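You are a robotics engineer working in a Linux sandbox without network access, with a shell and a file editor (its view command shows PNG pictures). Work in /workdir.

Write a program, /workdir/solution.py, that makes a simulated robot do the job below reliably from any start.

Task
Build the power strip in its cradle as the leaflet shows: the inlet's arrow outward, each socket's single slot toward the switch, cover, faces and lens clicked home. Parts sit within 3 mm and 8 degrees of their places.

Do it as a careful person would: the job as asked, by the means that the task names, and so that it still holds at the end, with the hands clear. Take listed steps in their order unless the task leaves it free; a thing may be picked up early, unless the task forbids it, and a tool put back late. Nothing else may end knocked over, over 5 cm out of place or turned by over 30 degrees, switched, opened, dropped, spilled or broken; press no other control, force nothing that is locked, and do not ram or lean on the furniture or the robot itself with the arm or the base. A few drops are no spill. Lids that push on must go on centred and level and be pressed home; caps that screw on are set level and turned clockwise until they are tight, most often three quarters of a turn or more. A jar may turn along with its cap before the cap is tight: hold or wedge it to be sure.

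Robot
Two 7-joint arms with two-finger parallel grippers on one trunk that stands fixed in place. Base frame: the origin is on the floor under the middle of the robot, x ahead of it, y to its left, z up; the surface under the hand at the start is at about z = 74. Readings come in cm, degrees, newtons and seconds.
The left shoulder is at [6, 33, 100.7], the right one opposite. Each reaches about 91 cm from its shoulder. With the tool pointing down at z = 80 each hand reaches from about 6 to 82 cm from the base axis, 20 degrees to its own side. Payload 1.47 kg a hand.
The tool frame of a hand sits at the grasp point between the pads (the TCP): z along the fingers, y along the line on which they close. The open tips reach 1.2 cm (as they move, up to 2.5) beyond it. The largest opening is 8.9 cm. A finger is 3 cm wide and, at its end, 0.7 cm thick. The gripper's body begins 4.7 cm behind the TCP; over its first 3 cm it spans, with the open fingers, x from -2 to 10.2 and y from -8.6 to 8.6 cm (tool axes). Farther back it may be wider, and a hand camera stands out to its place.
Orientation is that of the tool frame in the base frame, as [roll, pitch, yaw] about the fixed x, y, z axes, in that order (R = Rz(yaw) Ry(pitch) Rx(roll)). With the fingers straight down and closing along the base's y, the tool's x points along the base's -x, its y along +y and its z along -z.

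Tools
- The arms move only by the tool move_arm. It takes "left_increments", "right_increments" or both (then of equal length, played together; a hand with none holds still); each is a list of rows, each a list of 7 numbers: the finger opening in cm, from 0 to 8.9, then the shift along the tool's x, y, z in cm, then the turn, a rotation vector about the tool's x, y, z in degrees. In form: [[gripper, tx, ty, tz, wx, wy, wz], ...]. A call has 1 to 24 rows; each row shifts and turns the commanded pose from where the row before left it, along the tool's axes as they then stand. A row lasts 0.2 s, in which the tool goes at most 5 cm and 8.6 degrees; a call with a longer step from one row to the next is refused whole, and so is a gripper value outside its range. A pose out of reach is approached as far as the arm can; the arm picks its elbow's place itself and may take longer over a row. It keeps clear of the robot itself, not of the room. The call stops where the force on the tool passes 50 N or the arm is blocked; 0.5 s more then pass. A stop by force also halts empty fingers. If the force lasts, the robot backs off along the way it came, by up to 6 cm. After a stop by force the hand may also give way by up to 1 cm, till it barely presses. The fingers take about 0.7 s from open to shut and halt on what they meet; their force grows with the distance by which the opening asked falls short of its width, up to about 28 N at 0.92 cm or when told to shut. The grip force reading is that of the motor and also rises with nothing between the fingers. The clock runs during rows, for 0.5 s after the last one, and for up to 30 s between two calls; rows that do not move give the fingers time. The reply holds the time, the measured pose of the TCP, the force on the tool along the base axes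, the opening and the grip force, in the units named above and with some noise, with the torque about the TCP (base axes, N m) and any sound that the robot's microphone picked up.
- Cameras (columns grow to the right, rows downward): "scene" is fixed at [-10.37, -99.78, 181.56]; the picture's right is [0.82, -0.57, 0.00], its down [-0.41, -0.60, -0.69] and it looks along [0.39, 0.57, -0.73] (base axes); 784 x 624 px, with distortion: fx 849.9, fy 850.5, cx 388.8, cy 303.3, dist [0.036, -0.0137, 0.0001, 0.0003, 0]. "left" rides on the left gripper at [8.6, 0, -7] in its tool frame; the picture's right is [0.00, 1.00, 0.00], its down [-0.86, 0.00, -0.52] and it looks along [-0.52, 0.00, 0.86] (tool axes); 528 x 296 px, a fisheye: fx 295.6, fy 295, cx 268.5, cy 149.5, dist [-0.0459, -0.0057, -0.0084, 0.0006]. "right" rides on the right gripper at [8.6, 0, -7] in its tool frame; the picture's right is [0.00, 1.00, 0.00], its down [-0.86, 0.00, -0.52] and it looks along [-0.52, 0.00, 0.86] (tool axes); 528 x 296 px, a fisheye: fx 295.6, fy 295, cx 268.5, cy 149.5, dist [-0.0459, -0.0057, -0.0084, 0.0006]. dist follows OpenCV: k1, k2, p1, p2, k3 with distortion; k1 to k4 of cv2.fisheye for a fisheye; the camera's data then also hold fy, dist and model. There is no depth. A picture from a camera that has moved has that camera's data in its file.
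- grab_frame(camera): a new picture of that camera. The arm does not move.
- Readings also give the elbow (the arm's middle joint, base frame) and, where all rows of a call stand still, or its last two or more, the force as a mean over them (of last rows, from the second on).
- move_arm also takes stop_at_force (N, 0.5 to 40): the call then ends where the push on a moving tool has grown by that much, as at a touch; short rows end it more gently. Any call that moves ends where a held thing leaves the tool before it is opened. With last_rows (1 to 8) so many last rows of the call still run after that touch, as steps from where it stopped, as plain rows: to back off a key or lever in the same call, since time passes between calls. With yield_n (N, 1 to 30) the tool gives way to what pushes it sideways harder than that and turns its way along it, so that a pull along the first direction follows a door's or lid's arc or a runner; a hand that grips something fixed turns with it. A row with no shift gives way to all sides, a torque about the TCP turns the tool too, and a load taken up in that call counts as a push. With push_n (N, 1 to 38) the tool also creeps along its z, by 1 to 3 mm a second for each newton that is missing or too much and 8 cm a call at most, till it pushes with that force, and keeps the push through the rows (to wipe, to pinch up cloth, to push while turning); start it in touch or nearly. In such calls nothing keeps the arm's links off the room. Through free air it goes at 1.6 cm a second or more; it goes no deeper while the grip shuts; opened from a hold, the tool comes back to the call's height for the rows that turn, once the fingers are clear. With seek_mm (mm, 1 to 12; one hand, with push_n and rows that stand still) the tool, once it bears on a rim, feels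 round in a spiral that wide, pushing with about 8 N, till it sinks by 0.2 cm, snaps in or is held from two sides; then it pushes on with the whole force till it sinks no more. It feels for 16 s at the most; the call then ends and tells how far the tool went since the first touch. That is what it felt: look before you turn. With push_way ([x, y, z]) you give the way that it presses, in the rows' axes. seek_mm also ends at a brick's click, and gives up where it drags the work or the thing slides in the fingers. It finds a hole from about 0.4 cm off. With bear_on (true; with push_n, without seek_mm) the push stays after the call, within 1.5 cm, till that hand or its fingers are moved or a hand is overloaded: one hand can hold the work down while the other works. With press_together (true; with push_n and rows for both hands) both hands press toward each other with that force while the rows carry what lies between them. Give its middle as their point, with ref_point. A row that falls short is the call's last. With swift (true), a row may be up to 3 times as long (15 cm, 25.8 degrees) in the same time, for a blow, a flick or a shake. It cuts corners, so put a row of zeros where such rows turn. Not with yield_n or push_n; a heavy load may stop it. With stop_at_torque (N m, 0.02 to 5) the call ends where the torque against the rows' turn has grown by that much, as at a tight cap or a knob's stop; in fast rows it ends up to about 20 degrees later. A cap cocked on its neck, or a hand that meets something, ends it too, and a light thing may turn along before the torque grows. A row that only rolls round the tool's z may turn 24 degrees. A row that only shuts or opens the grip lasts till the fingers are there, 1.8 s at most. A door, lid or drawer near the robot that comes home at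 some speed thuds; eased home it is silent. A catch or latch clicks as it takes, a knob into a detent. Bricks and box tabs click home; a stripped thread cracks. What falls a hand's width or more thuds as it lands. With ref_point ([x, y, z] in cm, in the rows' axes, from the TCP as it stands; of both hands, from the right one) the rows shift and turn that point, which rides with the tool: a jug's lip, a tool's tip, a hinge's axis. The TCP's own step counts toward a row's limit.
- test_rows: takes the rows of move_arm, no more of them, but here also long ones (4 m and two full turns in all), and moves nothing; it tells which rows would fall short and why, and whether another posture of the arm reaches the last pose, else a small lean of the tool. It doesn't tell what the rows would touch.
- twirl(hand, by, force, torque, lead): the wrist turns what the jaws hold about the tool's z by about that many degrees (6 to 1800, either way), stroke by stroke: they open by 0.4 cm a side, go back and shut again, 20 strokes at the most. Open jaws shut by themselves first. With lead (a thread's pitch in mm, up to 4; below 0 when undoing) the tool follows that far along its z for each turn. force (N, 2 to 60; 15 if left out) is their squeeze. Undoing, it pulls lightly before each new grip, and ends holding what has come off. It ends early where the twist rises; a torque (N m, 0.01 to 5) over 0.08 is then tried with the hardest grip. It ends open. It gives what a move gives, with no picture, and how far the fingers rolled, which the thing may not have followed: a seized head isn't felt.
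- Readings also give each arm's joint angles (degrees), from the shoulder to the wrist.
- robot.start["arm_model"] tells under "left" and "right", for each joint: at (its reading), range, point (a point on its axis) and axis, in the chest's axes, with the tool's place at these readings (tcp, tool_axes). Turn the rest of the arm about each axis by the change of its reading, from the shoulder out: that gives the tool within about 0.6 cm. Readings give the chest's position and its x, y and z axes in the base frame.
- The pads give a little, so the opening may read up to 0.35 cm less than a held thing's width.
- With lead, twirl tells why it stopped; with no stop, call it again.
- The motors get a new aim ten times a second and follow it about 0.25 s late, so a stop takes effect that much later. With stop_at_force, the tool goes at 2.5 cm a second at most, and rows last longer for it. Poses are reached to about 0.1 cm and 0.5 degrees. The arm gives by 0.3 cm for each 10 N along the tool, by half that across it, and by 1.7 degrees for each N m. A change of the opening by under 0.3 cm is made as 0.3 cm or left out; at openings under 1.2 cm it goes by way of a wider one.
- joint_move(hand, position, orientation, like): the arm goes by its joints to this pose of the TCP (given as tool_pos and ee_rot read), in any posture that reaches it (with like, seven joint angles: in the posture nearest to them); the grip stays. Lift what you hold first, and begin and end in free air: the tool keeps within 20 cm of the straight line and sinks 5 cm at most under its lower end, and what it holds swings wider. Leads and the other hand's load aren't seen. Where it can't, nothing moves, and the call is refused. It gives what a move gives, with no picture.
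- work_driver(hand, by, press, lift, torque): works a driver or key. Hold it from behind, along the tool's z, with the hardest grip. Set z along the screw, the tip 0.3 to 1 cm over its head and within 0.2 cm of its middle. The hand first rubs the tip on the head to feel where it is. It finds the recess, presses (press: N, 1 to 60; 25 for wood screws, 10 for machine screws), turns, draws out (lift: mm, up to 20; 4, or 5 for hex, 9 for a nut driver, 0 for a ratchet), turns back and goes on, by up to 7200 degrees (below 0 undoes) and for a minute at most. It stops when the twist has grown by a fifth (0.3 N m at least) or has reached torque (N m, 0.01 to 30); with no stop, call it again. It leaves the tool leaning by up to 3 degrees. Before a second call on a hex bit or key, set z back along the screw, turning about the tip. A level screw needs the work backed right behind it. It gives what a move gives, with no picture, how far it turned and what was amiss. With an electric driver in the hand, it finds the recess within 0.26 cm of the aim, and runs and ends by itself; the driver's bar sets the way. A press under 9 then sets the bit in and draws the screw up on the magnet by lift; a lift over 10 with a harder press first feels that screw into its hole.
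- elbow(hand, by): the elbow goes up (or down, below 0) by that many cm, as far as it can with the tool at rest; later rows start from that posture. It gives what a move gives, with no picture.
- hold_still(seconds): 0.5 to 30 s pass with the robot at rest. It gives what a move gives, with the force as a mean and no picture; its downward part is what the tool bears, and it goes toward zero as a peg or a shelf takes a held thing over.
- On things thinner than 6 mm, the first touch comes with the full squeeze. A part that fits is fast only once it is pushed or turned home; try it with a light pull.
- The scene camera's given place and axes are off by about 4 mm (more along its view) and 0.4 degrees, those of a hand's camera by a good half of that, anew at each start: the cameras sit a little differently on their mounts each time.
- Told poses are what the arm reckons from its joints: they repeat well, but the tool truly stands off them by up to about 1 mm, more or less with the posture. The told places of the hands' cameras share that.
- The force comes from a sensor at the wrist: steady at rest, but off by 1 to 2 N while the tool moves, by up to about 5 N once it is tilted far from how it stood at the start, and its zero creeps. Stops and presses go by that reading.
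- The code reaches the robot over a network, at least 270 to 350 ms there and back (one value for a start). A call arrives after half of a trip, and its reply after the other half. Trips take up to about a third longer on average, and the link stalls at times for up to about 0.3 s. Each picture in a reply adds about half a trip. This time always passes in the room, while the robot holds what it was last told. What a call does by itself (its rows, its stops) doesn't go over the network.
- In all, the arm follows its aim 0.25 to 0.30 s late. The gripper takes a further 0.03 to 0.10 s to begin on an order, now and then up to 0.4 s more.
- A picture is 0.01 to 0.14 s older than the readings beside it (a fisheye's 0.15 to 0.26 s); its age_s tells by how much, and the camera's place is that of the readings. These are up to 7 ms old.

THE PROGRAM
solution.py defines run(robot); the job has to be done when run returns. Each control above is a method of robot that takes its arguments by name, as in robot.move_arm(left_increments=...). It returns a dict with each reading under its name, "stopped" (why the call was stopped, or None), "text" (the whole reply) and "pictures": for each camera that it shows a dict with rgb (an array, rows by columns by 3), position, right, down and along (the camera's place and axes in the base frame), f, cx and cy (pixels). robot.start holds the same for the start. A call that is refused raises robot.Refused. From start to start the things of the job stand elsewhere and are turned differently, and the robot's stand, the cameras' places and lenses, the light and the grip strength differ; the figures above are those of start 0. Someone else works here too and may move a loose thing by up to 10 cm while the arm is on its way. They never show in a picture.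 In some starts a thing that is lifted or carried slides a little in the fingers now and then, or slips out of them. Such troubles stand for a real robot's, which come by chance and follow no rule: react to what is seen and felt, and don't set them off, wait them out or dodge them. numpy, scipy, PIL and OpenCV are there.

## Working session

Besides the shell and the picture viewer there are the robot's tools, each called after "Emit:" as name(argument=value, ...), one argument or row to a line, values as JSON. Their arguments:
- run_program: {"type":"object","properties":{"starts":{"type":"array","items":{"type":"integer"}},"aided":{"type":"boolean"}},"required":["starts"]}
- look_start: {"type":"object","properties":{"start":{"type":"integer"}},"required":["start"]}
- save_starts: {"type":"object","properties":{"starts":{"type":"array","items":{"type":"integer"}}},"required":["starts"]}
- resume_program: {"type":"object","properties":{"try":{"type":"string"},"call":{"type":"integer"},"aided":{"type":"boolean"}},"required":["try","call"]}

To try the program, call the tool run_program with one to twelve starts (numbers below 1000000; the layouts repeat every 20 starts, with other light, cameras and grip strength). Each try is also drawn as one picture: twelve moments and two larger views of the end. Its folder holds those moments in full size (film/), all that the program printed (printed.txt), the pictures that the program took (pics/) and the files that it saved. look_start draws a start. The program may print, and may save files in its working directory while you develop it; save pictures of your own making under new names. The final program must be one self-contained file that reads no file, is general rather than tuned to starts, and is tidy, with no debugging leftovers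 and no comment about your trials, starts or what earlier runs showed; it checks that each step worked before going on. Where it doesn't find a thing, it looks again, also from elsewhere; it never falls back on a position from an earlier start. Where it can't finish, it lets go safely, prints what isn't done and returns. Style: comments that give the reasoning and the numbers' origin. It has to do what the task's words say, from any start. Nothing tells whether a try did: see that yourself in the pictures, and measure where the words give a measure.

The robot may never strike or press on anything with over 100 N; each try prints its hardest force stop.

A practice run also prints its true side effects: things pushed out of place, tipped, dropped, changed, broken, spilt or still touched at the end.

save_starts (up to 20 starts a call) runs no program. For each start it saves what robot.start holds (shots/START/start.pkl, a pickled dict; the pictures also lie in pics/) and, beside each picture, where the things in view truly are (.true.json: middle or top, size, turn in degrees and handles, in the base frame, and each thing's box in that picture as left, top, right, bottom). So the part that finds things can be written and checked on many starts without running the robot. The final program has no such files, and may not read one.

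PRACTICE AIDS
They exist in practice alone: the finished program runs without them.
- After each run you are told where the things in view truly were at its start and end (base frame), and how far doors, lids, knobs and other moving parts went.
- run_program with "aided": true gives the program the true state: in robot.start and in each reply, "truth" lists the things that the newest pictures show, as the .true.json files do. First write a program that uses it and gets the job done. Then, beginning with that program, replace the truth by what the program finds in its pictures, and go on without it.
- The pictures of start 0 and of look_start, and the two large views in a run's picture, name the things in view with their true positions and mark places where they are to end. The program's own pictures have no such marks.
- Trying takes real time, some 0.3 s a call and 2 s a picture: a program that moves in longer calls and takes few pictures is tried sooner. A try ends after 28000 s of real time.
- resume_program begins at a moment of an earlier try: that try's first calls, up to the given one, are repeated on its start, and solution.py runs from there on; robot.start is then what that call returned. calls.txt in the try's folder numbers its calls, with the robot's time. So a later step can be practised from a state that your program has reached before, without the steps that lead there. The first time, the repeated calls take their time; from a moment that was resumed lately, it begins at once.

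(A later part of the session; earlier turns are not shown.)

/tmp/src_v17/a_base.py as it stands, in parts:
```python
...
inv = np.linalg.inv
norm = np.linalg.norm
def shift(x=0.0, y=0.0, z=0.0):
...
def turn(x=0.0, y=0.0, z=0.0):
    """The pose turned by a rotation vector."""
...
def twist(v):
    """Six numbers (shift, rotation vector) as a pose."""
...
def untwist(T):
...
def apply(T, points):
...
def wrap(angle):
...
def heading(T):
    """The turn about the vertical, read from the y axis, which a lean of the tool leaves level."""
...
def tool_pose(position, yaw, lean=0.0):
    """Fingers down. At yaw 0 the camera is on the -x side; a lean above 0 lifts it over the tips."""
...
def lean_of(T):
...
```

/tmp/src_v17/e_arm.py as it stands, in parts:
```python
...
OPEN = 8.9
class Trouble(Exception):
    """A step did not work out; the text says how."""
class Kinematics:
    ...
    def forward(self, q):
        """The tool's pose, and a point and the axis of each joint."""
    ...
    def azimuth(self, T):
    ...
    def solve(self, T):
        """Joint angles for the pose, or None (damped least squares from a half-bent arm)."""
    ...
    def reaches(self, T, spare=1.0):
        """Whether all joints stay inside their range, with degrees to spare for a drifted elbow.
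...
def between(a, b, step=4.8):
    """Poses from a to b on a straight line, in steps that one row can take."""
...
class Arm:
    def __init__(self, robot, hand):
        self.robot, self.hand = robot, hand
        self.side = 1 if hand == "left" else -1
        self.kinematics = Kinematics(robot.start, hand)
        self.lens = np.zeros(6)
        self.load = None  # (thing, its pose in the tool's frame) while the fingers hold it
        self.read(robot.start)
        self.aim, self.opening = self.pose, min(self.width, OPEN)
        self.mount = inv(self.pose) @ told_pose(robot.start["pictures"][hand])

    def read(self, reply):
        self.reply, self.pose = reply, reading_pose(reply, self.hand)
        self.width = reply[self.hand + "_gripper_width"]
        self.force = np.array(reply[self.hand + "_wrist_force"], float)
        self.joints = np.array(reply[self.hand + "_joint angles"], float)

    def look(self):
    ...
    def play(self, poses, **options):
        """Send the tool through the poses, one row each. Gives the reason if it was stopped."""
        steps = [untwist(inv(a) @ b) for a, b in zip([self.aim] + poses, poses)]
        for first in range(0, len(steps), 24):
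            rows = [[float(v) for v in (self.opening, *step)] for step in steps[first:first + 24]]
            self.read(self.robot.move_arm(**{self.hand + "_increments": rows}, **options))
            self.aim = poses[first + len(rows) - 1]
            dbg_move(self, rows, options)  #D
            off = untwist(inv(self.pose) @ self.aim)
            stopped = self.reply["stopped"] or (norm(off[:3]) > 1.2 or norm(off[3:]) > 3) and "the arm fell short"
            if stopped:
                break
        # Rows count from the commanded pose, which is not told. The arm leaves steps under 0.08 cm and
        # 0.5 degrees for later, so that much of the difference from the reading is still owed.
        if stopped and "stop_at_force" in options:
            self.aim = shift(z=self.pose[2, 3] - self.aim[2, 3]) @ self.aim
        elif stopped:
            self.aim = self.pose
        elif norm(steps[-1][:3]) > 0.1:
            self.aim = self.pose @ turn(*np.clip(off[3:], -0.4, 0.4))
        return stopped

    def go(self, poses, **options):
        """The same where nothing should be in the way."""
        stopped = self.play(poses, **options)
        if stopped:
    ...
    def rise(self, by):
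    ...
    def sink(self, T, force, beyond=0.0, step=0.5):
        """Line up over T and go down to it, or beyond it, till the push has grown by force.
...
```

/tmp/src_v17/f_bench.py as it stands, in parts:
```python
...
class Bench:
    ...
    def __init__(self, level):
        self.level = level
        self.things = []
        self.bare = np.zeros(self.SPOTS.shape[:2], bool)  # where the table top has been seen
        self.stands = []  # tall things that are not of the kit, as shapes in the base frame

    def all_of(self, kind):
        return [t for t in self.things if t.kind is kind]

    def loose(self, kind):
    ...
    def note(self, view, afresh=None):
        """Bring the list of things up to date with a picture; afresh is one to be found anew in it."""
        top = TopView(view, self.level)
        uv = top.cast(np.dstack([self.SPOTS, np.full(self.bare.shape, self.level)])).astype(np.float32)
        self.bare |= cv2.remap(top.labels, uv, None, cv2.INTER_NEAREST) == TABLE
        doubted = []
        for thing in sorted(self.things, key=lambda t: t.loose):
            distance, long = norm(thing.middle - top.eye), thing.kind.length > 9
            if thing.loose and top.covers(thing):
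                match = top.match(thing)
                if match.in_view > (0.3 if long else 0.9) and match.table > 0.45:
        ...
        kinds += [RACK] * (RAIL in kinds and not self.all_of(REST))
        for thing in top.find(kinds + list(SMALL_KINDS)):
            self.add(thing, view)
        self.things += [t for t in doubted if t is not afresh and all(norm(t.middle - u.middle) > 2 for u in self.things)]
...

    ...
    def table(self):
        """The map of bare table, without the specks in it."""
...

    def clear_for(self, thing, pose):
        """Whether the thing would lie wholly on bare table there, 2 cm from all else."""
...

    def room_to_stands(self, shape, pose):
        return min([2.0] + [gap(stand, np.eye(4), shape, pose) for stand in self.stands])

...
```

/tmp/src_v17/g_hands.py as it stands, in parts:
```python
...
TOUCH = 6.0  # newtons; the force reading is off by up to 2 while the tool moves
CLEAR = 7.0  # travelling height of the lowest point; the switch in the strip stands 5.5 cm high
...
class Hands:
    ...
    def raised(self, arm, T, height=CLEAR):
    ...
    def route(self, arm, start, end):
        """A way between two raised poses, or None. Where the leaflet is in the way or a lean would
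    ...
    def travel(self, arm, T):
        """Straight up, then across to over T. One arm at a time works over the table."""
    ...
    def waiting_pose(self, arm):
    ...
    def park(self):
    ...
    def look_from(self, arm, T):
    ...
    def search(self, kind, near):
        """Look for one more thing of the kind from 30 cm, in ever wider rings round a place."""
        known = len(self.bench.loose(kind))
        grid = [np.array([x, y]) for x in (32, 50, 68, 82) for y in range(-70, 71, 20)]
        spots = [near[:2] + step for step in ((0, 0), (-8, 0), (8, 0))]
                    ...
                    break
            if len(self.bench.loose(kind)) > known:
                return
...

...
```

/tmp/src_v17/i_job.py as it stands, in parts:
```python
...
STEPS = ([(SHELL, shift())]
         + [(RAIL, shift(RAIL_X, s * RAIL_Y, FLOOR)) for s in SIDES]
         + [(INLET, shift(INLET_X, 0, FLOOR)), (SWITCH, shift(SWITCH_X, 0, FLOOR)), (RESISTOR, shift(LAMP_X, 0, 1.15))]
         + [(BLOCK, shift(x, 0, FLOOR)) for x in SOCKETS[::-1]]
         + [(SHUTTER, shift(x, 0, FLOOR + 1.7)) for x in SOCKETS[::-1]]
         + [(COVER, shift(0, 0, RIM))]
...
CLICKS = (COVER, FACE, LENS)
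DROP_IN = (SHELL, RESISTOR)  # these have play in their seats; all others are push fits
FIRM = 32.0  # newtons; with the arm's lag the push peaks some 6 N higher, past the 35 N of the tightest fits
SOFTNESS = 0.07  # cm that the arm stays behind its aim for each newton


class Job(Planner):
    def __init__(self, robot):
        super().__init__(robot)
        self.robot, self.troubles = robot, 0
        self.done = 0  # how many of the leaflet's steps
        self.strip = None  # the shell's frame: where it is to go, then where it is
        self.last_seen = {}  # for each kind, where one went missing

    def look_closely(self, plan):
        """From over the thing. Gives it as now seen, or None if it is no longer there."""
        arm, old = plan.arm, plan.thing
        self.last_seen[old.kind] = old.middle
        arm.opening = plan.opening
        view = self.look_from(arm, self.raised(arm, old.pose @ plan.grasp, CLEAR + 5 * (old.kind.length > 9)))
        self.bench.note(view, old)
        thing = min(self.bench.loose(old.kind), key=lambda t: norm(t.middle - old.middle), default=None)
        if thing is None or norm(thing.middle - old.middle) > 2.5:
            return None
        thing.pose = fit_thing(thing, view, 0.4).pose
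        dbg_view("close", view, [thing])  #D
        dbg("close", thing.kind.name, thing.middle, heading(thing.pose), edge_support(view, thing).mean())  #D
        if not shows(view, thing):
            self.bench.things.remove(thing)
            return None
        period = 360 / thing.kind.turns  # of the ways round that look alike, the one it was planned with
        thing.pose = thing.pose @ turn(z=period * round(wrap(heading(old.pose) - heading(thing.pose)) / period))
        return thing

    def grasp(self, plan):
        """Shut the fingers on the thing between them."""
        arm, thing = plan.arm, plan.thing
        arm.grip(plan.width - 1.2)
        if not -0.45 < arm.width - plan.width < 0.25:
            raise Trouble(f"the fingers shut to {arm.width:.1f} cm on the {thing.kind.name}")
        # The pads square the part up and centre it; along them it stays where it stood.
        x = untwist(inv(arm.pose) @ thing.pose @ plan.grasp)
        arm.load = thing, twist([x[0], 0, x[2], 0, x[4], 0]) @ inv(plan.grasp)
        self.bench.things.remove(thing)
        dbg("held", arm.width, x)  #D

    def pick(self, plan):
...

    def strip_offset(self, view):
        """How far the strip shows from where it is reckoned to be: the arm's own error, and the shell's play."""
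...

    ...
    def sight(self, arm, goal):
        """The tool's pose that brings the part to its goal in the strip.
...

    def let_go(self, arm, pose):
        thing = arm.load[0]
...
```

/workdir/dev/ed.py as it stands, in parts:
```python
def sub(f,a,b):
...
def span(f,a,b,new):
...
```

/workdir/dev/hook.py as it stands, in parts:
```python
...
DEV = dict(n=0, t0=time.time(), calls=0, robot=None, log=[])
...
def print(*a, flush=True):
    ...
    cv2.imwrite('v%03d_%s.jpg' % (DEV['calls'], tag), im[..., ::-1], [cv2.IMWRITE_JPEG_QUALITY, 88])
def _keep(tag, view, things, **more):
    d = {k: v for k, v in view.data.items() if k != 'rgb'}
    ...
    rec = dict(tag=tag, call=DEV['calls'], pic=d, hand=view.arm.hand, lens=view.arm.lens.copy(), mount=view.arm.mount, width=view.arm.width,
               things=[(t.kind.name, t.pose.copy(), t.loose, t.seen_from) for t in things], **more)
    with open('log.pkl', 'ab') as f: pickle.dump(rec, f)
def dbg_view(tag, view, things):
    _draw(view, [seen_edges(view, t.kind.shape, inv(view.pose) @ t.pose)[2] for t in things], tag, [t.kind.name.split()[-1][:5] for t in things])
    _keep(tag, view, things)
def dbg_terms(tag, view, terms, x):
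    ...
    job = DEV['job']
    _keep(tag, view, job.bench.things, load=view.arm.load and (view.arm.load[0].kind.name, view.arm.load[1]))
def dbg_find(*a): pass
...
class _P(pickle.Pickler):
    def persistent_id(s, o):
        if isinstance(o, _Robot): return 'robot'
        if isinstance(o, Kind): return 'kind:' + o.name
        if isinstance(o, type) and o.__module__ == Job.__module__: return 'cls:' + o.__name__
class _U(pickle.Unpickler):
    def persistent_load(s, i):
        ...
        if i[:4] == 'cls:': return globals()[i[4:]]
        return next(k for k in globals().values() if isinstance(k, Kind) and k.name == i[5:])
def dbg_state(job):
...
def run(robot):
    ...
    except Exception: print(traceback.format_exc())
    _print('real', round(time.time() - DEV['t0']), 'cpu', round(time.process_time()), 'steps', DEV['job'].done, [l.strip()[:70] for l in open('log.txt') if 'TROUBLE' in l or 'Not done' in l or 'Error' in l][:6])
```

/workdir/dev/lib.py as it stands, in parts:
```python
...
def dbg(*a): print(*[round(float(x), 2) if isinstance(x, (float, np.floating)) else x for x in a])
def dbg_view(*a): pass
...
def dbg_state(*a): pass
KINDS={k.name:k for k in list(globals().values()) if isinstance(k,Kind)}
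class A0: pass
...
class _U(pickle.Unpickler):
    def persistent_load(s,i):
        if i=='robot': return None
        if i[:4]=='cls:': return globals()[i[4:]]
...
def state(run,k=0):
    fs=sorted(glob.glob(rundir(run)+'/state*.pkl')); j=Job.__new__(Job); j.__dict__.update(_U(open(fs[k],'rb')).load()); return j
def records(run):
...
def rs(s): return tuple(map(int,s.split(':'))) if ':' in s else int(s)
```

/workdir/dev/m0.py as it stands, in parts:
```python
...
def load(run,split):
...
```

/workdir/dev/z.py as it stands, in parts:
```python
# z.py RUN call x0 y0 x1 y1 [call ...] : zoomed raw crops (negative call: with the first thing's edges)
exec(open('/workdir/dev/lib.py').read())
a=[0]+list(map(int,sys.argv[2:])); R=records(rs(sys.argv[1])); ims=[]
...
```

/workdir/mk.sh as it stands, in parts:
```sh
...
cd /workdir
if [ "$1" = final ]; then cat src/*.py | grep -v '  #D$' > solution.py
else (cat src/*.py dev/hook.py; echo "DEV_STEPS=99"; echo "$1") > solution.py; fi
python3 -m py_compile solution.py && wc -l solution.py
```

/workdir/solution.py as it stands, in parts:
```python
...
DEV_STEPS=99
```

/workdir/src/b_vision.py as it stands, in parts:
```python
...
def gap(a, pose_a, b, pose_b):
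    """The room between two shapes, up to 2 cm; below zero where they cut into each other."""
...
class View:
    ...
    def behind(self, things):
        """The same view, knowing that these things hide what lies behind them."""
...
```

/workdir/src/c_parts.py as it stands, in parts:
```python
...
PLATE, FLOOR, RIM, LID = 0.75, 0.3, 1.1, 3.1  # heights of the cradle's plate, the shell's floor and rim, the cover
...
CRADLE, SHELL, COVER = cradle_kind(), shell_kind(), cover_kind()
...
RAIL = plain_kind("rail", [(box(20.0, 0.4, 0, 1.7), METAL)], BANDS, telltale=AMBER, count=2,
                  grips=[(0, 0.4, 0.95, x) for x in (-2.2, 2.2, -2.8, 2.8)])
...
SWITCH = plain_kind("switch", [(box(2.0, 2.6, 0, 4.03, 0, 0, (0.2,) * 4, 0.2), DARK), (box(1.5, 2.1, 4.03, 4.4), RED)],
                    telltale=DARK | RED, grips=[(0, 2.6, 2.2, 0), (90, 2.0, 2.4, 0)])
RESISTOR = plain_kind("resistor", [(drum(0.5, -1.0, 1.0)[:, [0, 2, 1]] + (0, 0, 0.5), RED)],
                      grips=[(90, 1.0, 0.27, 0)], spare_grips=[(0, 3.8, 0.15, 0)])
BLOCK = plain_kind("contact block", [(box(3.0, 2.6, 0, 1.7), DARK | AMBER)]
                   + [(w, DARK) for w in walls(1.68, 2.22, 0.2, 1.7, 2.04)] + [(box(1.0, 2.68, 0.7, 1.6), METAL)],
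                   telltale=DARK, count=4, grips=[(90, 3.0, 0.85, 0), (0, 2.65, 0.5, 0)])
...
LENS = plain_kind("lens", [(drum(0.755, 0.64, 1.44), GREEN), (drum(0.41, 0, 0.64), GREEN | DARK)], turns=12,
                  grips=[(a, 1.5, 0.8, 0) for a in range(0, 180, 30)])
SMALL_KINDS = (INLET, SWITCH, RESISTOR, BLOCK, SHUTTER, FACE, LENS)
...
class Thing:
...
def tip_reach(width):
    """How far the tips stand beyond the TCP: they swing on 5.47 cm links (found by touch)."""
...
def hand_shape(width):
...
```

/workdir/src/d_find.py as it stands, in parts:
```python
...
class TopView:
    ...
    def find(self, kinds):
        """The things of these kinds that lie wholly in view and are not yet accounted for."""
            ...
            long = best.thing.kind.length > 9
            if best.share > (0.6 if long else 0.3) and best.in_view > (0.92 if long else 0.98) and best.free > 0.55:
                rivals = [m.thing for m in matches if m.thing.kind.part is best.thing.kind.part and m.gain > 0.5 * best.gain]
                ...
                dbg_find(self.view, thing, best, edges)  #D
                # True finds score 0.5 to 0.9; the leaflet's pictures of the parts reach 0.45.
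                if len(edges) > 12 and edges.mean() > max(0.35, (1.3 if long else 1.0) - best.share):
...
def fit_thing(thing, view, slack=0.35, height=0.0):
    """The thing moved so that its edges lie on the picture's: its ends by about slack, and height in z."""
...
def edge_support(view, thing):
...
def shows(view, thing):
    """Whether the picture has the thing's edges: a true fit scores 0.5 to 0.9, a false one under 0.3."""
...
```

```bash
cd /workdir && cat > /tmp/e.py <<'E'
exec(open('/workdir/dev/ed.py').read())
span('src/d_find.py','            if best.share > (0.6 if long','                rivals','''            if all(np.greater((best.share, best.in_view, best.free), (0.6, 0.92, 0.75) if long else (0.3, 0.98, 0.55))):
''')
sub('src/d_find.py',"# True finds score 0.5 to 0.9; the leaflet's pictures of the parts reach 0.45.","# The less sure the colours are, the more of the edges have to be there.")
# ---- arm
sub('src/e_arm.py','''        self.load = None  # (thing, its pose in the tool's frame) while the fingers hold it
''','''        self.load = None  # (thing, its pose in the tool's frame) while the fingers hold it
        self.held_width = 0.0
        self.snapped = False  # whether a snap has been heard since the last grasp
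''')
sub('src/e_arm.py','''        self.force = np.array(reply[self.hand + "_wrist_force"], float)
''','''        self.force = np.array(reply[self.hand + "_wrist_force"], float)  #D
        self.snapped |= "snap" in str(reply.get("heard"))
''')
sub('src/e_arm.py','''            self.aim = self.pose @ turn(*np.clip(off[3:], -0.4, 0.4))
        return stopped
''','''            self.aim = self.pose @ turn(*np.clip(off[3:], -0.4, 0.4))
        if self.load and (self.width < self.held_width - 0.25 or "left the tool" in str(stopped)):
            kind, self.load, self.aim = self.load[0].kind, None, self.pose
            raise Trouble(f"the {kind.name} slipped out of the fingers")
        return stopped
''')
# ---- bench
sub('src/f_bench.py','''        self.stands = []  # tall things that are not of the kit, as shapes in the base frame
''','''        self.stands = []  # tall things that are not of the kit, as shapes in the base frame
        self.upset = None  # the kind of part that may lie toppled, since one has fallen or gone missing
''')
sub('src/f_bench.py','''if t.kind is kind]''','''if t.kind.part is kind]''')
sub('src/f_bench.py','''        for thing in top.find(kinds + list(SMALL_KINDS)):
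''','''        for thing in top.find(kinds + list(SMALL_KINDS) + (self.upset.toppled if self.upset else [])):
''')
E
python3 /tmp/e.py; cat > src/h_plan.py <<'E'


# --------------------------------------------------------------------------------------------------
# Choosing a hand and a grasp
# --------------------------------------------------------------------------------------------------

# A way to end a move: with this grasp (the tool's pose in the part's frame) the part can be brought to goal.
Ending = collections.namedtuple("Ending", "cost arm grasp width goal action")
Plan = collections.namedtuple("Plan", Ending._fields + ("thing", "opening"))
RELEASE = 0.7  # how much the fingers open to let go
STEEP = 63.0  # the most that the hand can lean with its tips on the table and its body clear of it
MIDDLE = np.array([45.0, 0.0])  # between the shoulders, where both hands reach well


def grasp_pose(kind, grip, flip, lean):
    """The tool's pose in the part's frame, with the part in the middle of the piece of pad that reaches it."""
    angle, width, height, along = grip
    side, tilt = (1 if lean >= 0 else -1), np.radians(max(abs(lean), 0.01))
    half = min(kind.shape.high[2] - height, 2.5) / 2
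    middle = (min(half / np.tan(tilt), 3 / np.cos(tilt) - half * np.tan(tilt)) - half * np.tan(tilt)) / 2
    return (shift(along) @ turn(z=angle + flip) @ shift(side * middle, 0, height) @ turn(y=180 + lean)
            @ shift(1.5 * side, 0, -tip_reach(width)))


def lowest(shape, pose):
    return apply(pose, np.vstack(shape.solids))[:, 2].min()


class Planner(Hands):
    def hand_room(self, arm, T, opening, thing=None):
        """The room round the hand at T and on its way down to there; below zero if it cannot be there."""
        if not (arm.kinematics.reaches(T) and arm.kinematics.reaches(shift(z=CLEAR) @ T)):
            return -1.0
        return self.bench.room(hand_shape(round(opening, 1)), T, [thing])

    def free_spots(self, near, kind):
        """Places on bare table, 4 cm apart, the nearest first."""
        room = cv2.distanceTransform(self.bench.table(), cv2.DIST_L2, 3) * Bench.CELL
        spots = Bench.SPOTS[::8, ::8][room[::8, ::8] > 3.5 + (kind.length > 9)]
        return np.insert(spots[np.argsort(norm(spots - near[:2], axis=1))], 2, self.bench.level, axis=1)

    def insertions(self, kind, target):
        """The endings that put the part in its place."""
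        found = []
        for lean, arm, (n, grip), flip in itertools.product((0, 8, -8, 16, -16), self.arms, enumerate(kind.grips), (0, 180)):
            grasp = grasp_pose(kind, grip, flip, lean)
            goals = [target @ turn(z=360 * i / kind.turns) for i in range(kind.turns)]
            goals = [g for g in goals if self.hand_room(arm, g @ grasp, grip[1] + RELEASE) > 0.03]
            if goals:
                # The more the camera faces away from the shoulder, the freer the wrist.
                goal = max(goals, key=lambda g: abs(wrap(heading(g @ grasp) - arm.kinematics.azimuth(g))))
                cost = 0.2 * abs(lean) + 0.3 * n * (kind is not LENS) + 0.5 * (arm is not self.working)
                found.append(Ending(cost, arm, grasp, grip[1], goal, "insert"))
        return found

    def tippings(self, kind):
        """The endings that turn a toppled part by a quarter toward its feet.

        It is taken with the hand leaning back, and set down with the hand leaning steeply forward. The
        pad's lower corner is put 0.25 cm short of the side that comes down, so that it stays off the
        table. A pad leaning back far would miss a small part, which therefore falls the last 14 degrees.
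        """
        found = []
        for arm, (angle, width, height, _) in itertools.product(self.arms, kind.grips):
            length = kind.size[angle // 90 % 2]
            lean = -25 if length > 2.5 else -13
            corner = shift(length / 2 - 0.25, 0, min(height, 0.4) + 3 * np.sin(np.radians(-lean)))
            grasp = turn(z=angle) @ corner @ turn(y=180 + lean) @ shift(1.5, 0, -tip_reach(width))
            for spot, around in itertools.product(self.free_spots(MIDDLE, kind)[:80], (90, 270, 120, 240)):
                goal = tool_pose((0, 0, 0), arm.kinematics.azimuth(shift(*spot)) + around, STEEP) @ inv(grasp)
                goal = shift(*spot - (*apply(goal, kind.middle)[:2], lowest(kind.shape, goal))) @ goal
                if self.hand_room(arm, goal @ grasp, width + RELEASE) > 1.0 and self.bench.clear_for(kind, goal):
                    found.append(Ending(0.0, arm, grasp, width, goal, "tip"))
                    break
        return found

    def taker(self, giver, rail, insertions):
        """How the other hand can take the rail out of the giver's fingers to its place, or None."""
        for ending in sorted(insertions, key=lambda e: e.cost):
            for pose in (rail, rail @ turn(z=180)):
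                T = pose @ ending.grasp
                if (ending.arm is not giver.arm and self.hand_room(ending.arm, T, 2.2) > 1.0
                        and gap(hand_shape(2.2), T, hand_shape(giver.width), giver.goal @ giver.grasp) > 1.0):
                    return Plan(*ending, Thing(RAIL, pose), 2.2)
        return None

    def handovers(self, kind, insertions):
        """The endings for a rail that lies flat: no hand can both get it off the table and stand it up.

        One hand takes it near an end and rolls over till it is on edge, with the wrist out to its own
        side, high enough for the hand's 8.6 cm of half width to clear the strip.
        """
        found = []
        for arm in self.arms:
            grasp = grasp_pose(kind, (0, kind.size[1], 0.1, -7.5 * arm.side), 90 - 90 * arm.side, 0)
            for spot in self.free_spots(MIDDLE, kind)[:40]:
                level = tool_pose(spot + (7.5, 0, 16), 180)
                rolled = [level @ turn(x=-arm.side * a) for a in (0, 40, 80, 90)]
                ending = Ending(0.0, arm, grasp, kind.size[1], rolled[-1] @ inv(grasp), "hand over")
                if (all(self.hand_room(arm, T, OPEN) > 1.5 for T in rolled[:-1])
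                        and self.taker(ending, ending.goal @ kind.lie, insertions)):
                    found.append(ending)
                    break
        return found

    def pick_plan(self, thing, ending):
        """The ending with the way to take the thing up for it, or None."""
        for spare, cost in ((1.8, 0.0), (0.9, 1.0)):
            room = self.hand_room(ending.arm, thing.pose @ ending.grasp, ending.width + spare, thing)
            if room > 0.1:
                return Plan(ending.cost + cost + 4 * max(0.0, 0.6 - room), *ending[1:], thing, ending.width + spare)
        return None

    def direct_plan(self, thing, endings, limit=np.inf):
        """The cheapest way to carry the thing straight to one of the endings, or None."""
        best = None
        for ending in sorted(endings, key=lambda e: e.cost):
            plan = ending.cost < limit and self.pick_plan(thing, ending)
            if plan and plan.cost < limit:
                best, limit = plan, plan.cost
        return best

    def relay_plan(self, thing, endings):
        """A way to set the thing down on the table where a hand can take it on to one of the endings, or None."""
        kind, picks = thing.kind, []
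        for lean in (0, 10, -10, 20, -20, 30, -30, 40, 50):
            for arm, (angle, width, height, along), flip in itertools.product(self.arms, kind.grips + kind.spare_grips, (0, 180)):
                grasp = grasp_pose(kind, (angle, width, min(height, max(0.25, kind.size[2] - 2.0)), along), flip, lean)
                picks.append(self.pick_plan(thing, Ending(0.1 * abs(lean), arm, grasp, width, None, "set down")))
            if sum(map(bool, picks)) > 3:
                break
        picks = sorted(filter(None, picks), key=lambda p: p.cost)[:6]
        for spot in self.free_spots(MIDDLE, kind)[:40 * bool(picks and endings)]:
            for pick, angle in itertools.product(picks, (0, 45, -45, 90, -90, 180)):
                swept = pick.arm.kinematics.azimuth(shift(*spot)) - pick.arm.kinematics.azimuth(thing.pose)
                goal = shift(*spot) @ turn(z=heading(thing.pose) + angle + swept * (kind.length < 9))
                if (self.bench.clear_for(kind, goal, thing)
                        and self.hand_room(pick.arm, goal @ pick.grasp, pick.width + RELEASE, thing) > 0.8):
                    was, thing.pose = thing.pose, goal
                    onward = self.direct_plan(thing, endings, min(e.cost for e in endings) + 1.3)
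                    thing.pose = was
                    if onward:
                        return pick._replace(goal=goal)
        return None

    def plan(self, part, insertions):
        """The next move toward getting one part of this kind into its place. Toppled ones come first."""
        things = self.bench.loose(part)
        kind = next((t.kind for t in things if t.kind is not part), part)
        things = [t for t in things if t.kind is kind]
        endings = insertions if kind is part else self.handovers(kind, insertions) if part is RAIL else self.tippings(kind)
        direct = filter(None, (self.direct_plan(t, endings) for t in things))
        relays = filter(None, (self.relay_plan(t, endings) for t in things))
        plan = min(direct, key=lambda p: p.cost, default=None) or next(relays, None)
        if plan is None:
            raise Trouble(f"no hand can get at the {kind.name}")
        return plan
E
cat > /tmp/e.py <<'E'
exec(open('/workdir/dev/ed.py').read())
span('src/f_bench.py','    def clear_for','    def room_to_stands','''    def clear_for(self, kind, pose, but=None):
        """Whether such a thing would lie wholly on bare table there, 2 cm from all else."""
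        cells = ((apply(pose, kind.shape.points)[:, :2] - self.SPOTS[0, 0]) / self.CELL).round().astype(int)
        return (((cells >= 0) & (cells < self.bare.shape)).all() and self.table()[tuple(cells.T)].all()
                and self.room(kind.shape, pose, [but]) >= 2.0)

''')
f='src/i_job.py'
span(f,'class Job(','    def strip_offset','''class Job(Planner):
    def __init__(self, robot):
        super().__init__(robot)
        self.refused = robot.Refused
        self.done = 0  # how many of the leaflet's steps
        self.strip = None  # the shell's frame: where it is to go, then where it is
        self.last_seen = {}  # for each kind of part, where one went missing

    def look_closely(self, plan):
        """From over the thing. Gives it as now seen, or None if it no longer lies like that."""
        arm, old = plan.arm, plan.thing
        kind = old.kind
        self.last_seen[kind.part] = old.middle
        arm.opening = plan.opening
        view = self.look_from(arm, self.raised(arm, old.pose @ plan.grasp, CLEAR + 5 * (kind.length > 9)))
        self.bench.note(view, old)
        thing = min(self.bench.loose(kind.part), key=lambda t: norm(t.middle - old.middle), default=None)
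        if thing is None or thing.kind is not kind or norm(thing.middle - old.middle) > 2.5:
            return None
        thing.pose = fit_thing(thing, view, 0.4).pose
        dbg_view("close", view, [thing])  #D
        dbg("close", kind.name, thing.middle, heading(thing.pose), edge_support(view, thing).mean())  #D
        if not shows(view, thing):
            self.bench.things.remove(thing)
            return None
        period = 360 / kind.turns  # of the ways round that look alike, the one it was planned with
        thing.pose = thing.pose @ turn(z=period * round(wrap(heading(old.pose) - heading(thing.pose)) / period))
        return thing if abs(wrap(heading(old.pose) - heading(thing.pose))) < 12 else None

    def grasp(self, plan):
        """Shut the fingers on the thing between them."""
        arm, thing = plan.arm, plan.thing
        arm.grip(plan.width - 1.2)
        self.bench.things.remove(thing)
        width = arm.width
        if not -0.45 < width - plan.width < 0.25:
            arm.grip(max(plan.opening, width + RELEASE))
            raise Trouble(f"the fingers shut to {width:.1f} cm on the {thing.kind.name}")
        # The pads square the part up and centre it; along them it stays where it stood.
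        x = untwist(inv(arm.pose) @ thing.pose @ plan.grasp)
        arm.load = thing, twist([x[0], 0, x[2], 0, x[4], 0]) @ inv(plan.grasp)
        arm.held_width, arm.snapped = width, False
        dbg("held", arm.width, x)  #D

    def pick(self, plan):
        arm, thing = plan.arm, plan.thing
        T = thing.pose @ plan.grasp
        if norm((arm.aim - T)[:2, 3]) > 1.0 or norm(untwist(inv(arm.aim) @ T)[3:]) > 4:
            self.travel(arm, T)
        if arm.sink(T, TOUCH) > 0.3:
            raise Trouble(f"the fingers met something beside the {thing.kind.name}")
        view = arm.look()
        seen = fit_thing(thing, view, 0.2)
        dbg_view("bottom", view, [seen])  #D
        dbg("bottom", seen.middle - thing.middle, heading(seen.pose) - heading(thing.pose), edge_support(view, seen).mean())  #D
        if not shows(view, seen):
            raise Trouble(f"the {thing.kind.name} is not between the fingers")
        thing.pose = seen.pose
        T = thing.pose @ plan.grasp
        if norm((arm.pose - T)[:3, 3]) > 0.2:
            arm.go([shift(z=0.3) @ T, T])
        self.grasp(plan)

''')
span(f,'    def let_go',None,'''    def let_go(self, arm):
        arm.load = None
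        arm.grip(arm.width + RELEASE)
        arm.rise(4.0)

    def press(self, arm, T, force=FIRM):
        """Push down toward T till the force is reached. Gives how far above T the tool is then."""
        return arm.sink(T, force, beyond=0.5 + force * SOFTNESS, step=0.25)

    def seat(self, arm, T):
        """Set the part down at T, and push it home if it needs that. Gives how far it is still up, 0 if it is in."""
        kind = arm.load[0].kind
        touched = high = arm.sink(T, TOUCH, beyond=0.8, step=0.3)
        dbg("touch", kind.name, (arm.pose - T)[:3, 3], untwist(arm.pose @ inv(T))[3:], arm.force)  #D
        if kind not in DROP_IN and touched < 1.2:
            T = shift(*(arm.pose - T)[:2, 3]) @ T  # the seat's bevel has led the hand to the middle
            high = self.press(arm, T, FIRM / 2 if kind is RAIL else FIRM)
            dbg("pressed", kind.name, (arm.pose - T)[:3, 3], untwist(arm.pose @ inv(T))[3:], arm.force)  #D
        return high * (not arm.snapped and high > (0.5 if touched - high > 0.2 or kind is RESISTOR else 0.25))

    def inspect(self, arm, thing):
        """The thing in the strip as a picture shows it, and how far its worst corner is from its place."""
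        arm.grip(OPEN)
        view = arm.look()
        others = [t for t in self.bench.things if not t.loose]
        there = Thing(thing.kind, self.strip_offset(view.behind([thing])) @ thing.pose)
        view = view.behind(others)
        seen = fit_thing(there, view, 0.06, 0.25)
        if not shows(view, seen):
            seen = fit_thing(there, view, 0.4, 0.4)
        corners = np.vstack(thing.kind.shape.solids)
        off = norm(apply(seen.pose, corners) - apply(there.pose, corners), axis=1).max()
        dbg("after", untwist(inv(there.pose) @ seen.pose), off, edge_support(view, seen).mean())  #D
        dbg_view("after", view, [seen])  #D
        return (seen, off) if shows(view, seen) else (None, np.inf)

    def press_top(self, arm, thing):
        """Push the part down with the shut fingertips, which stand over it. Gives how far it is still up."""
        arm.grip(0.0)
        top = thing.pose[2, 3] + thing.kind.shape.high[2]
        T = shift(z=top - lowest(hand_shape(0.0), arm.aim)) @ arm.aim
        high = arm.sink(T, TOUCH, beyond=0.5, step=0.3)
        if high < 1.0:
            high = self.press(arm, T)
        dbg("press_top", high, arm.snapped)  #D
        arm.rise(3.0)
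        return high

    def insert(self, plan):
        arm, kind = plan.arm, plan.thing.kind
        hover = shift(z=2.0 + (kind is COVER))
        T = plan.goal @ inv(arm.load[1])
        self.travel(arm, T)
        if arm.sink(hover @ T, TOUCH) > 0.4:
            raise Trouble(f"the {kind.name} met something over its place")
        # The pads centre the part between them, so a miss is most likely along them.
        for nudge in ((0, 0), (0, 0), (0.15, 0), (-0.15, 0), (0, 0.12), (0, -0.12), (0.3, 0), (-0.3, 0)):
            T = self.sight(arm, plan.goal) @ shift(*nudge)
            if not self.seat(arm, T):
                break
            arm.go(between(arm.aim, hover @ T, 1.0))
        else:
            raise Trouble(f"the {kind.name} does not go into its place")
        self.let_go(arm)
        self.confirm(arm, Thing(kind, plan.goal))

    def confirm(self, arm, thing):
        """Check the part that the hand has just let go in its place, and press it again if in doubt."""
        kind = thing.kind
        seen, off = self.inspect(arm, thing)
        good = off < 0.35 and (arm.snapped or kind not in CLICKS)
        if not good and kind not in DROP_IN + (SWITCH,):  # a push on the switch's top would work its rocker
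            good = abs(self.press_top(arm, thing)) < 0.25
        if not good:
            self.bench.things += [seen] * bool(seen)
            raise Trouble(f"the {kind.name} is not home")
        if kind is SHELL:
            thing.pose = self.strip = thing.pose @ twist(untwist(inv(thing.pose) @ seen.pose) * (1, 1, 0, 0, 0, 1))
        thing.loose = False
        self.bench.things.append(thing)

    def set_down(self, arm, goal):
        """Lower what the hand holds till it touches the table, and let go."""
        kind = arm.load[0].kind
        T = goal @ inv(arm.load[1])
        self.travel(arm, T)
        high = arm.sink(T, TOUCH, beyond=1.5)
        dbg("set down", kind.name, high, arm.force)  #D
        dbg_view("setdown", arm.look(), [])  #D
        self.let_go(arm)
        self.last_seen[kind.part] = goal[:3, 3]

    def put_aside(self, arm):
        """Set what the hand holds on the nearest free place, with the hand turned as it is."""
        thing, held = arm.load
        for spot, angle in itertools.product(self.free_spots(arm.pose[:2, 3], thing.kind)[:150], (0, 45, -45, 90, -90)):
            goal = turn(z=angle) @ arm.pose @ held
            goal = shift(*spot - (*apply(goal, thing.kind.middle)[:2], lowest(thing.kind.shape, goal))) @ goal
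            if self.bench.clear_for(thing.kind, goal) and self.hand_room(arm, goal @ inv(held), arm.width + RELEASE) > 1:
                return self.set_down(arm, goal)
        raise Trouble(f"there is no room to put the {thing.kind.name} down")

    def hand_over(self, plan, insertions):
        """Roll the flat rail on edge in the air and pass it to the other hand. Gives that hand's plan."""
        giver = plan.arm
        rolled = plan.goal @ plan.grasp
        level = rolled @ turn(x=90 * giver.side)
        onward = self.taker(plan, plan.goal @ plan.thing.kind.lie, insertions)
        self.travel(giver, level)
        try:
            giver.go(between(giver.aim, rolled))
            onward.thing.pose = giver.pose @ giver.load[1] @ inv(plan.goal) @ onward.thing.pose
            self.working, onward.arm.opening = onward.arm, onward.opening
            self.travel(onward.arm, shift(z=CLEAR) @ onward.thing.pose @ onward.grasp)
            self.bench.things.append(onward.thing)
            self.pick(onward)
            giver.load = None
            giver.grip(giver.width + 1.5)
        finally:
            self.bench.things = [t for t in self.bench.things if t is not onward.thing]
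            if onward.arm.load:  # draw the open fingers off the rail, till there is room to roll back
                away = shift(*-15 * rolled[:3, 2])
                giver.go(between(giver.aim, away @ rolled) + between(away @ rolled, away @ level))
                self.working = giver
                self.park()
                self.working = onward.arm
            else:
                if self.working is onward.arm:
                    self.park()
                self.working = giver
                giver.go(between(giver.aim, level))
        return onward

    def fit_part(self, part, place):
        """One step of the leaflet, from wherever an earlier attempt has left off."""
        if self.working and self.working.load:
            self.put_aside(self.working)
        insertions = self.insertions(part, self.strip @ place)
        for _ in range(12):
            if len(self.bench.all_of(part)) < part.count:
                self.search(part, self.last_seen.get(part, self.strip[:3, 3]))
                continue
            plan = self.plan(part, insertions)
            dbg("PLAN", plan.thing.kind.name, plan.action, plan.arm.hand, plan.thing.middle, "yaw", heading(plan.thing.pose @ plan.grasp), "lean", lean_of(plan.grasp), plan.width, plan.opening, plan.goal[:3, 3])  #D
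            thing = self.look_closely(plan)
            plan = thing and self.pick_plan(thing, Ending(*plan[:6]))
            if not plan:
                continue
            self.pick(plan)
            if plan.action in ("insert", "hand over"):
                return self.insert(plan if plan.action == "insert" else self.hand_over(plan, insertions))
            self.set_down(plan.arm, plan.goal)
            if plan.action == "set down":
                self.bench.things.append(Thing(thing.kind, plan.goal))
        raise Trouble(f"the {part.name} could not be fitted")

    def attempt(self, action, *arguments):
        """Try again after a setback, up to TRIES times in all."""
        for left in range(TRIES)[::-1]:
            try:
                return action(*arguments)
            except (Trouble, self.refused) as trouble:
                dbg("TROUBLE", trouble)  #D
                if self.working: dbg_view("trouble", self.working.look(), [])  #D
                if not left:
                    raise Trouble(trouble) from None
                print(f"Trying again: {trouble}")
                if self.working and self.done < len(STEPS):
                    self.last_seen[STEPS[self.done][0]] = self.working.pose[:3, 3]
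        return None

    def build(self):
        if self.strip is None:  #D
            self.strip = self.attempt(self.take_stock).pose @ shift(z=PLATE)  #D
        #F self.strip = self.attempt(self.take_stock).pose @ shift(z=PLATE)
        while self.done < len(STEPS):
            dbg_state(self)  #D
            if self.done >= DEV_STEPS: return  #D
            self.bench.upset = None
            self.attempt(self.fit_part, *STEPS[self.done])
            self.done += 1

    def withdraw(self):
        if self.working and self.working.load:
            self.put_aside(self.working)
        self.park()


def run(robot):
    job = Job(robot)
    for action in (job.build, lambda: job.attempt(job.withdraw)):
        try:
            action()
        except Trouble as trouble:
            print(f"Stopped: {trouble}")
    left = collections.Counter(kind.name for kind, _ in STEPS[job.done:])
    print("Not done: " + ", ".join(f"{name} ({n})" for name, n in left.items()) if left else "The strip is built.")
''')
sub(f,'''SOFTNESS = 0.07''','''TRIES = 6  # for each step
SOFTNESS = 0.07''')
f='src/g_hands.py'
sub(f,'''        known = len(self.bench.loose(kind))
''','''        known, self.bench.upset = len(self.bench.all_of(kind)), kind
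''')
sub(f,'''            if len(self.bench.loose(kind)) > known:''','''            if len(self.bench.all_of(kind)) > known:''')
sub('mk.sh',"grep -v '  #D$'","grep -v '  #D$' | sed 's/#F //'")
f='dev/hook.py'
sub(f,"return 'kind:' + o.name","return 'kind:' + kind_id(o)")
sub(f,"        if isinstance(o, type) and o.__module__","        if o is DEV['robot'].Refused: return 'refused'\n        if isinstance(o, type) and o.__module__")
sub(f,"        return next(k for k in globals().values() if isinstance(k, Kind) and k.name == i[5:])","        if i == 'refused': return DEV['robot'].Refused\n        return ALL_KINDS[i[5:]]")
sub(f,"def _keep(","def kind_id(k): return k.name if k.part is k else '%s %d' % (k.name, k.part.toppled.index(k))\nALL_KINDS = {kind_id(k): k for p in list(globals().values()) if isinstance(p, Kind) for k in [p] + p.toppled}\ndef _keep(")
sub(f,"things=[(t.kind.name,","things=[(kind_id(t.kind),")
sub(f,"(view.arm.load[0].kind.name,","(kind_id(view.arm.load[0].kind),")
sub(f,"[t.kind.name.split()[-1][:5] for t in things]","[t.kind.name.split()[-1][:5] + kind_id(t.kind)[-1] * (t.kind.part is not t.kind) for t in things]")
sub(f,"if 'TROUBLE' in l or 'Not done' in l or 'Error' in l][:6]","if 'TROUBLE' in l or 'Not done' in l or 'Error' in l][:8]")
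f='dev/lib.py'
sub(f,"KINDS={k.name:k for k in list(globals().values()) if isinstance(k,Kind)}","def kind_id(k): return k.name if k.part is k else '%s %d' % (k.name, k.part.toppled.index(k))\nKINDS={kind_id(k): k for p in list(globals().values()) if isinstance(p, Kind) for k in [p] + p.toppled}")
sub(f,"        if i=='robot': return None","        if i in ('robot','refused'): return None")
sub(f,"open(fs[k],'rb')).load()); return j","open(fs[k],'rb')).load()); j.bench.upset=getattr(j.bench,'upset',None); return j")
E
python3 /tmp/e.py; ./mk.sh; cat > dev/p2.py <<'E'
# plans for toppled parts, offline
exec(open('/workdir/dev/lib.py').read())
j=state(rs(sys.argv[1]),1); rng=np.random.default_rng(0)
for part,place in dict(STEPS[1:]).items():
    ins=j.insertions(part,j.strip@place) if part is RAIL else []
    for kind in part.toppled:
        t0=time.process_time(); E=j.handovers(kind,ins) if part is RAIL else j.tippings(kind); out=[]
        for e in E[:1]:
            T=e.goal@e.grasp; out.append('goal %s up %s hand low %.2f pick low %.2f'%(e.goal[:3,3],(e.goal@kind.lie)[:3,2],lowest(hand_shape(round(e.width+.7,1)),T)-j.bench.level,lowest(hand_shape(round(e.width,1)),e.grasp)))
        t1=time.process_time()-t0; keep=j.bench.things; res=''
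        for n in range(4):
            S=j.free_spots(MIDDLE,kind)[:150]; t=Thing(kind,shift(*S[rng.integers(len(S))])@turn(z=rng.uniform(0,360))); j.bench.things=keep+[t]
            p=j.direct_plan(t,E) or j.relay_plan(t,E); res+=' '+(p.action if p else 'NONE')
            if p and p.action=='tip':
                arm=p.arm; arm.load=t,inv(p.grasp); arm.width=p.width
                if j.route(arm,j.raised(arm,t.pose@p.grasp),j.raised(arm,p.goal@p.grasp)) is None: res+='(noroute)'
                arm.load=None
                if j.route(arm,j.raised(arm,p.goal@p.grasp),j.waiting_pose(arm)) is None: res+='(noback)'
        j.bench.things=keep
        print(kind_id(kind),kind.size,len(E),'%.1fs %.1fs'%(t1,time.process_time()-t0),*out,res)
E
OMP_NUM_THREADS=1 python3 dev/p2.py 17:1
```

```text
1767 solution.py
toppled rail 0 [20.   1.7  0.4] 0 5.4s 5.8s  NONE NONE NONE NONE
toppled inlet 0 [3.  3.  2.2] 2 0.1s 0.5s goal [33.1  12.   75.56] up [ 0.03 -0.    1.  ] hand low 0.32 pick low 0.25  tip tip NONE tip
toppled inlet 1 [3.  2.2 3. ] 2 0.1s 0.5s goal [33.5  12.   75.56] up [ 0.03 -0.    1.  ] hand low 0.32 pick low 0.40  set down NONE tip tip
toppled inlet 2 [3.  3.  2.2] 2 0.1s 0.3s goal [33.1  12.   75.56] up [ 0.03 -0.    1.  ] hand low 0.32 pick low 0.25  set down set down tip tip
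toppled inlet 3 [3.  2.2 3. ] 2 0.0s 0.3s goal [33.5  12.   75.56] up [ 0.03 -0.    1.  ] hand low 0.32 pick low 0.40  tip set down tip tip
toppled inlet 4 [2.2 3.  3. ] 8 0.3s 0.5s goal [33.46 12.   75.13] up [ 0.97 -0.   -0.24] hand low 0.52 pick low 0.40  tip tip tip tip
toppled switch 0 [4.4 2.6 2. ] 2 0.1s 0.4s goal [33.   12.   76.26] up [ 0.03 -0.    1.  ] hand low 0.32 pick low 0.25  tip tip set down tip
toppled switch 1 [4.4 2.  2.6] 2 0.1s 0.3s goal [33.3  12.   76.26] up [ 0.03 -0.    1.  ] hand low 0.31 pick low 0.40  set down set down tip tip
toppled switch 2 [2.  2.6 4.4] 8 0.3s 0.6s goal [34.13 12.   74.9 ] up [ 0.97 -0.   -0.24] hand low 0.38 pick low 0.40  tip tip tip tip
toppled contact block 0 [2.04 2.68 3.  ] 2 0.1s 0.5s goal [33.46 12.   75.05] up [ 0.24 -0.    0.97] hand low 0.52 pick low 0.40  tip set down NONE tip
toppled contact block 1 [2.04 3.   2.68] 2 0.1s 0.4s goal [33.3  12.   75.04] up [ 0.24 -0.    0.97] hand low 0.51 pick low 0.40  NONE tip tip tip
toppled contact block 2 [3.   2.68 2.04] 8 0.3s 1.2s goal [33.02 12.   75.55] up [ 1.   -0.   -0.03] hand low 0.31 pick low 0.25  tip NONE tip tip
toppled shutter 0 [1.15 2.01 1.41] 2 0.0s 0.4s goal [32.68 12.   74.62] up [ 0.24 -0.    0.97] hand low 0.47 pick low 0.25  tip set down tip set down
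toppled shutter 1 [1.15 1.41 2.01] 2 0.1s 0.3s goal [32.98 12.   74.62] up [ 0.24 -0.    0.97] hand low 0.46 pick low 0.25  tip tip tip tip
toppled shutter 2 [1.41 2.01 1.15] 8 0.2s 0.4s goal [32.56 12.   74.71] up [ 0.97 -0.   -0.24] hand low 0.43 pick low 0.25  tip tip tip tip
toppled socket face 0 [1.48 4.2  4.42] 2 0.2s 0.5s goal [34.14 12.   74.67] up [ 0.24 -0.    0.97] hand low 0.43 pick low 0.40  set down tip set down set down
toppled socket face 1 [1.48 4.42 4.2 ] 2 0.1s 0.4s goal [34.04 12.   74.65] up [ 0.24 -0.    0.97] hand low 0.41 pick low 0.40  NONE tip tip tip
toppled socket face 2 [1.48 4.2  4.42] 2 0.1s 0.4s goal [34.14 12.   74.67] up [ 0.24 -0.    0.97] hand low 0.43 pick low 0.40  set down tip set down tip
toppled socket face 3 [1.48 4.42 4.2 ] 2 0.1s 0.3s goal [34.04 12.   74.65] up [ 0.24 -0.    0.97] hand low 0.41 pick low 0.40  tip tip tip tip
toppled socket face 4 [4.42 4.2  1.48] 8 0.5s 0.7s goal [32.74 12.   76.27] up [ 1.   -0.   -0.03] hand low 0.34 pick low 0.25  tip tip tip tip
toppled lens 0 [1.44 1.51 1.51] 2 0.1s 0.3s goal [32.73 12.   74.68] up [ 0.24 -0.    0.97] hand low 0.38 pick low 0.25  tip set down tip tip
toppled lens 1 [1.51 1.51 1.44] 8 0.2s 0.4s goal [32.7 12.  74.8] up [ 0.97 -0.   -0.24] hand low 0.47 pick low 0.25  tip tip tip tip
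```

```bash
cd /workdir && cat > /tmp/q.py <<'E'
exec(open('/workdir/dev/lib.py').read())
j=state((17,1),1); kind=RAIL.toppled[0]; ins=j.insertions(RAIL,j.strip@STEPS[1][1]); print([(e.arm.hand,round(e.cost,1)) for e in ins][:8],len(ins))
for arm in j.arms:
    grasp = grasp_pose(kind, (0, kind.size[1], 0.1, -7.5 * arm.side), 90 - 90 * arm.side, 0)
    for spot in j.free_spots(MIDDLE,kind)[:40:10]:
        level = tool_pose(spot + (7.5, 0, 16), 180)
        rolled = [level @ turn(x=-arm.side * a) for a in (0, 40, 80, 90)]
        G=rolled[-1]@inv(grasp)@kind.lie
        print(arm.hand,spot,'z',rolled[-1][:3,2],'rail up',G[:3,2],G[:3,3],[j.hand_room(arm,T,OPEN) for T in rolled[:-1]],[np.round(q) if q is not None else None for q in [arm.kinematics.solve(rolled[2])]])
rng=np.random.default_rng(0); kind=BLOCK.toppled[0]; E=j.tippings(kind); keep=j.bench.things
for n in range(25):
    S=j.free_spots(MIDDLE,kind)[:150]; t=Thing(kind,shift(*S[rng.integers(len(S))])@turn(z=rng.uniform(0,360))); j.bench.things=keep+[t]
    if not (j.direct_plan(t,E) or j.relay_plan(t,E)): print(t.middle,heading(t.pose),[[round(j.hand_room(a,t.pose@grasp_pose(kind,kind.grips[0],f,l),4.4,t),1) for l in (0,20,-20) for f in (0,180)] for a in j.arms])
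E
OMP_NUM_THREADS=1 python3 /tmp/q.py
```

```text
[('right', 0.0), ('right', 0.0), ('right', 0.3), ('right', 0.3), ('right', 0.6), ('right', 0.6), ('right', 0.9), ('right', 0.9)] 80
right [36.   16.   74.06] z [ 0.  1. -0.] rail up [-0. -0. -1.] [36.   18.44 90.91] [2.0, 2.0, 2.0] [array([ 37.,  25.,   0., 122., 117.,  62., -60.])]
right [ 56.   -28.    74.06] z [ 0.  1. -0.] rail up [-0. -0. -1.] [ 56.   -25.56  90.91] [np.float32(1.519247), 2.0, 2.0] [array([-19.,  46.,   0.,  86.,  69.,  97., -46.])]
right [ 56.   -32.    74.06] z [ 0.  1. -0.] rail up [-0. -0. -1.] [ 56.   -29.56  90.91] [2.0, 2.0, 2.0] [array([-23.,  49.,   0.,  81.,  67., 101., -45.])]
right [44.   40.   74.06] z [ 0.  1. -0.] rail up [-0. -0. -1.] [44.   42.44 90.91] [-1.0, -1.0, 2.0] [array([ 52.,  67.,   0.,  51., 109.,  40., -32.])]
left [36.   16.   74.06] z [-0. -1. -0.] rail up [-0.  0. -1.] [36.   13.56 90.91] [2.0, 2.0, 2.0] [array([-10.,  14.,   0., 139.,  76.,  86., -63.])]
left [ 56.   -28.    74.06] z [-0. -1. -0.] rail up [-0.  0. -1.] [ 56.   -30.44  90.91] [-1.0, -1.0, np.float32(-1.5980797)] [array([ 36.,  68.,   0.,  50.,  99.,  53., -27.])]
left [ 56.   -32.    74.06] z [-0. -1. -0.] rail up [-0.  0. -1.] [ 56.   -34.44  90.91] [-1.0, -1.0, -1.0] [array([ 39.,  84.,   0.,  23.,  91.,  50., -14.])]
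left [44.   40.   74.06] z [-0. -1. -0.] rail up [-0.  0. -1.] [44.   37.56 90.91] [2.0, 2.0, 2.0] [array([-36.,  38.,   0.,  99.,  55., 105., -56.])]
[ 84.   -28.    75.56] -66.29272051624842 [[-1.0, -1.0, -1.0, -1.0, -1.0, -1.0], [-1.0, -1.0, -1.0, -1.0, -1.0, -1.0]]
[80.   40.   75.56] -97.32403928522011 [[-1.0, -1.0, -1.0, -1.0, -1.0, -1.0], [-1.0, -1.0, -1.0, -1.0, -1.0, -1.0]]
```

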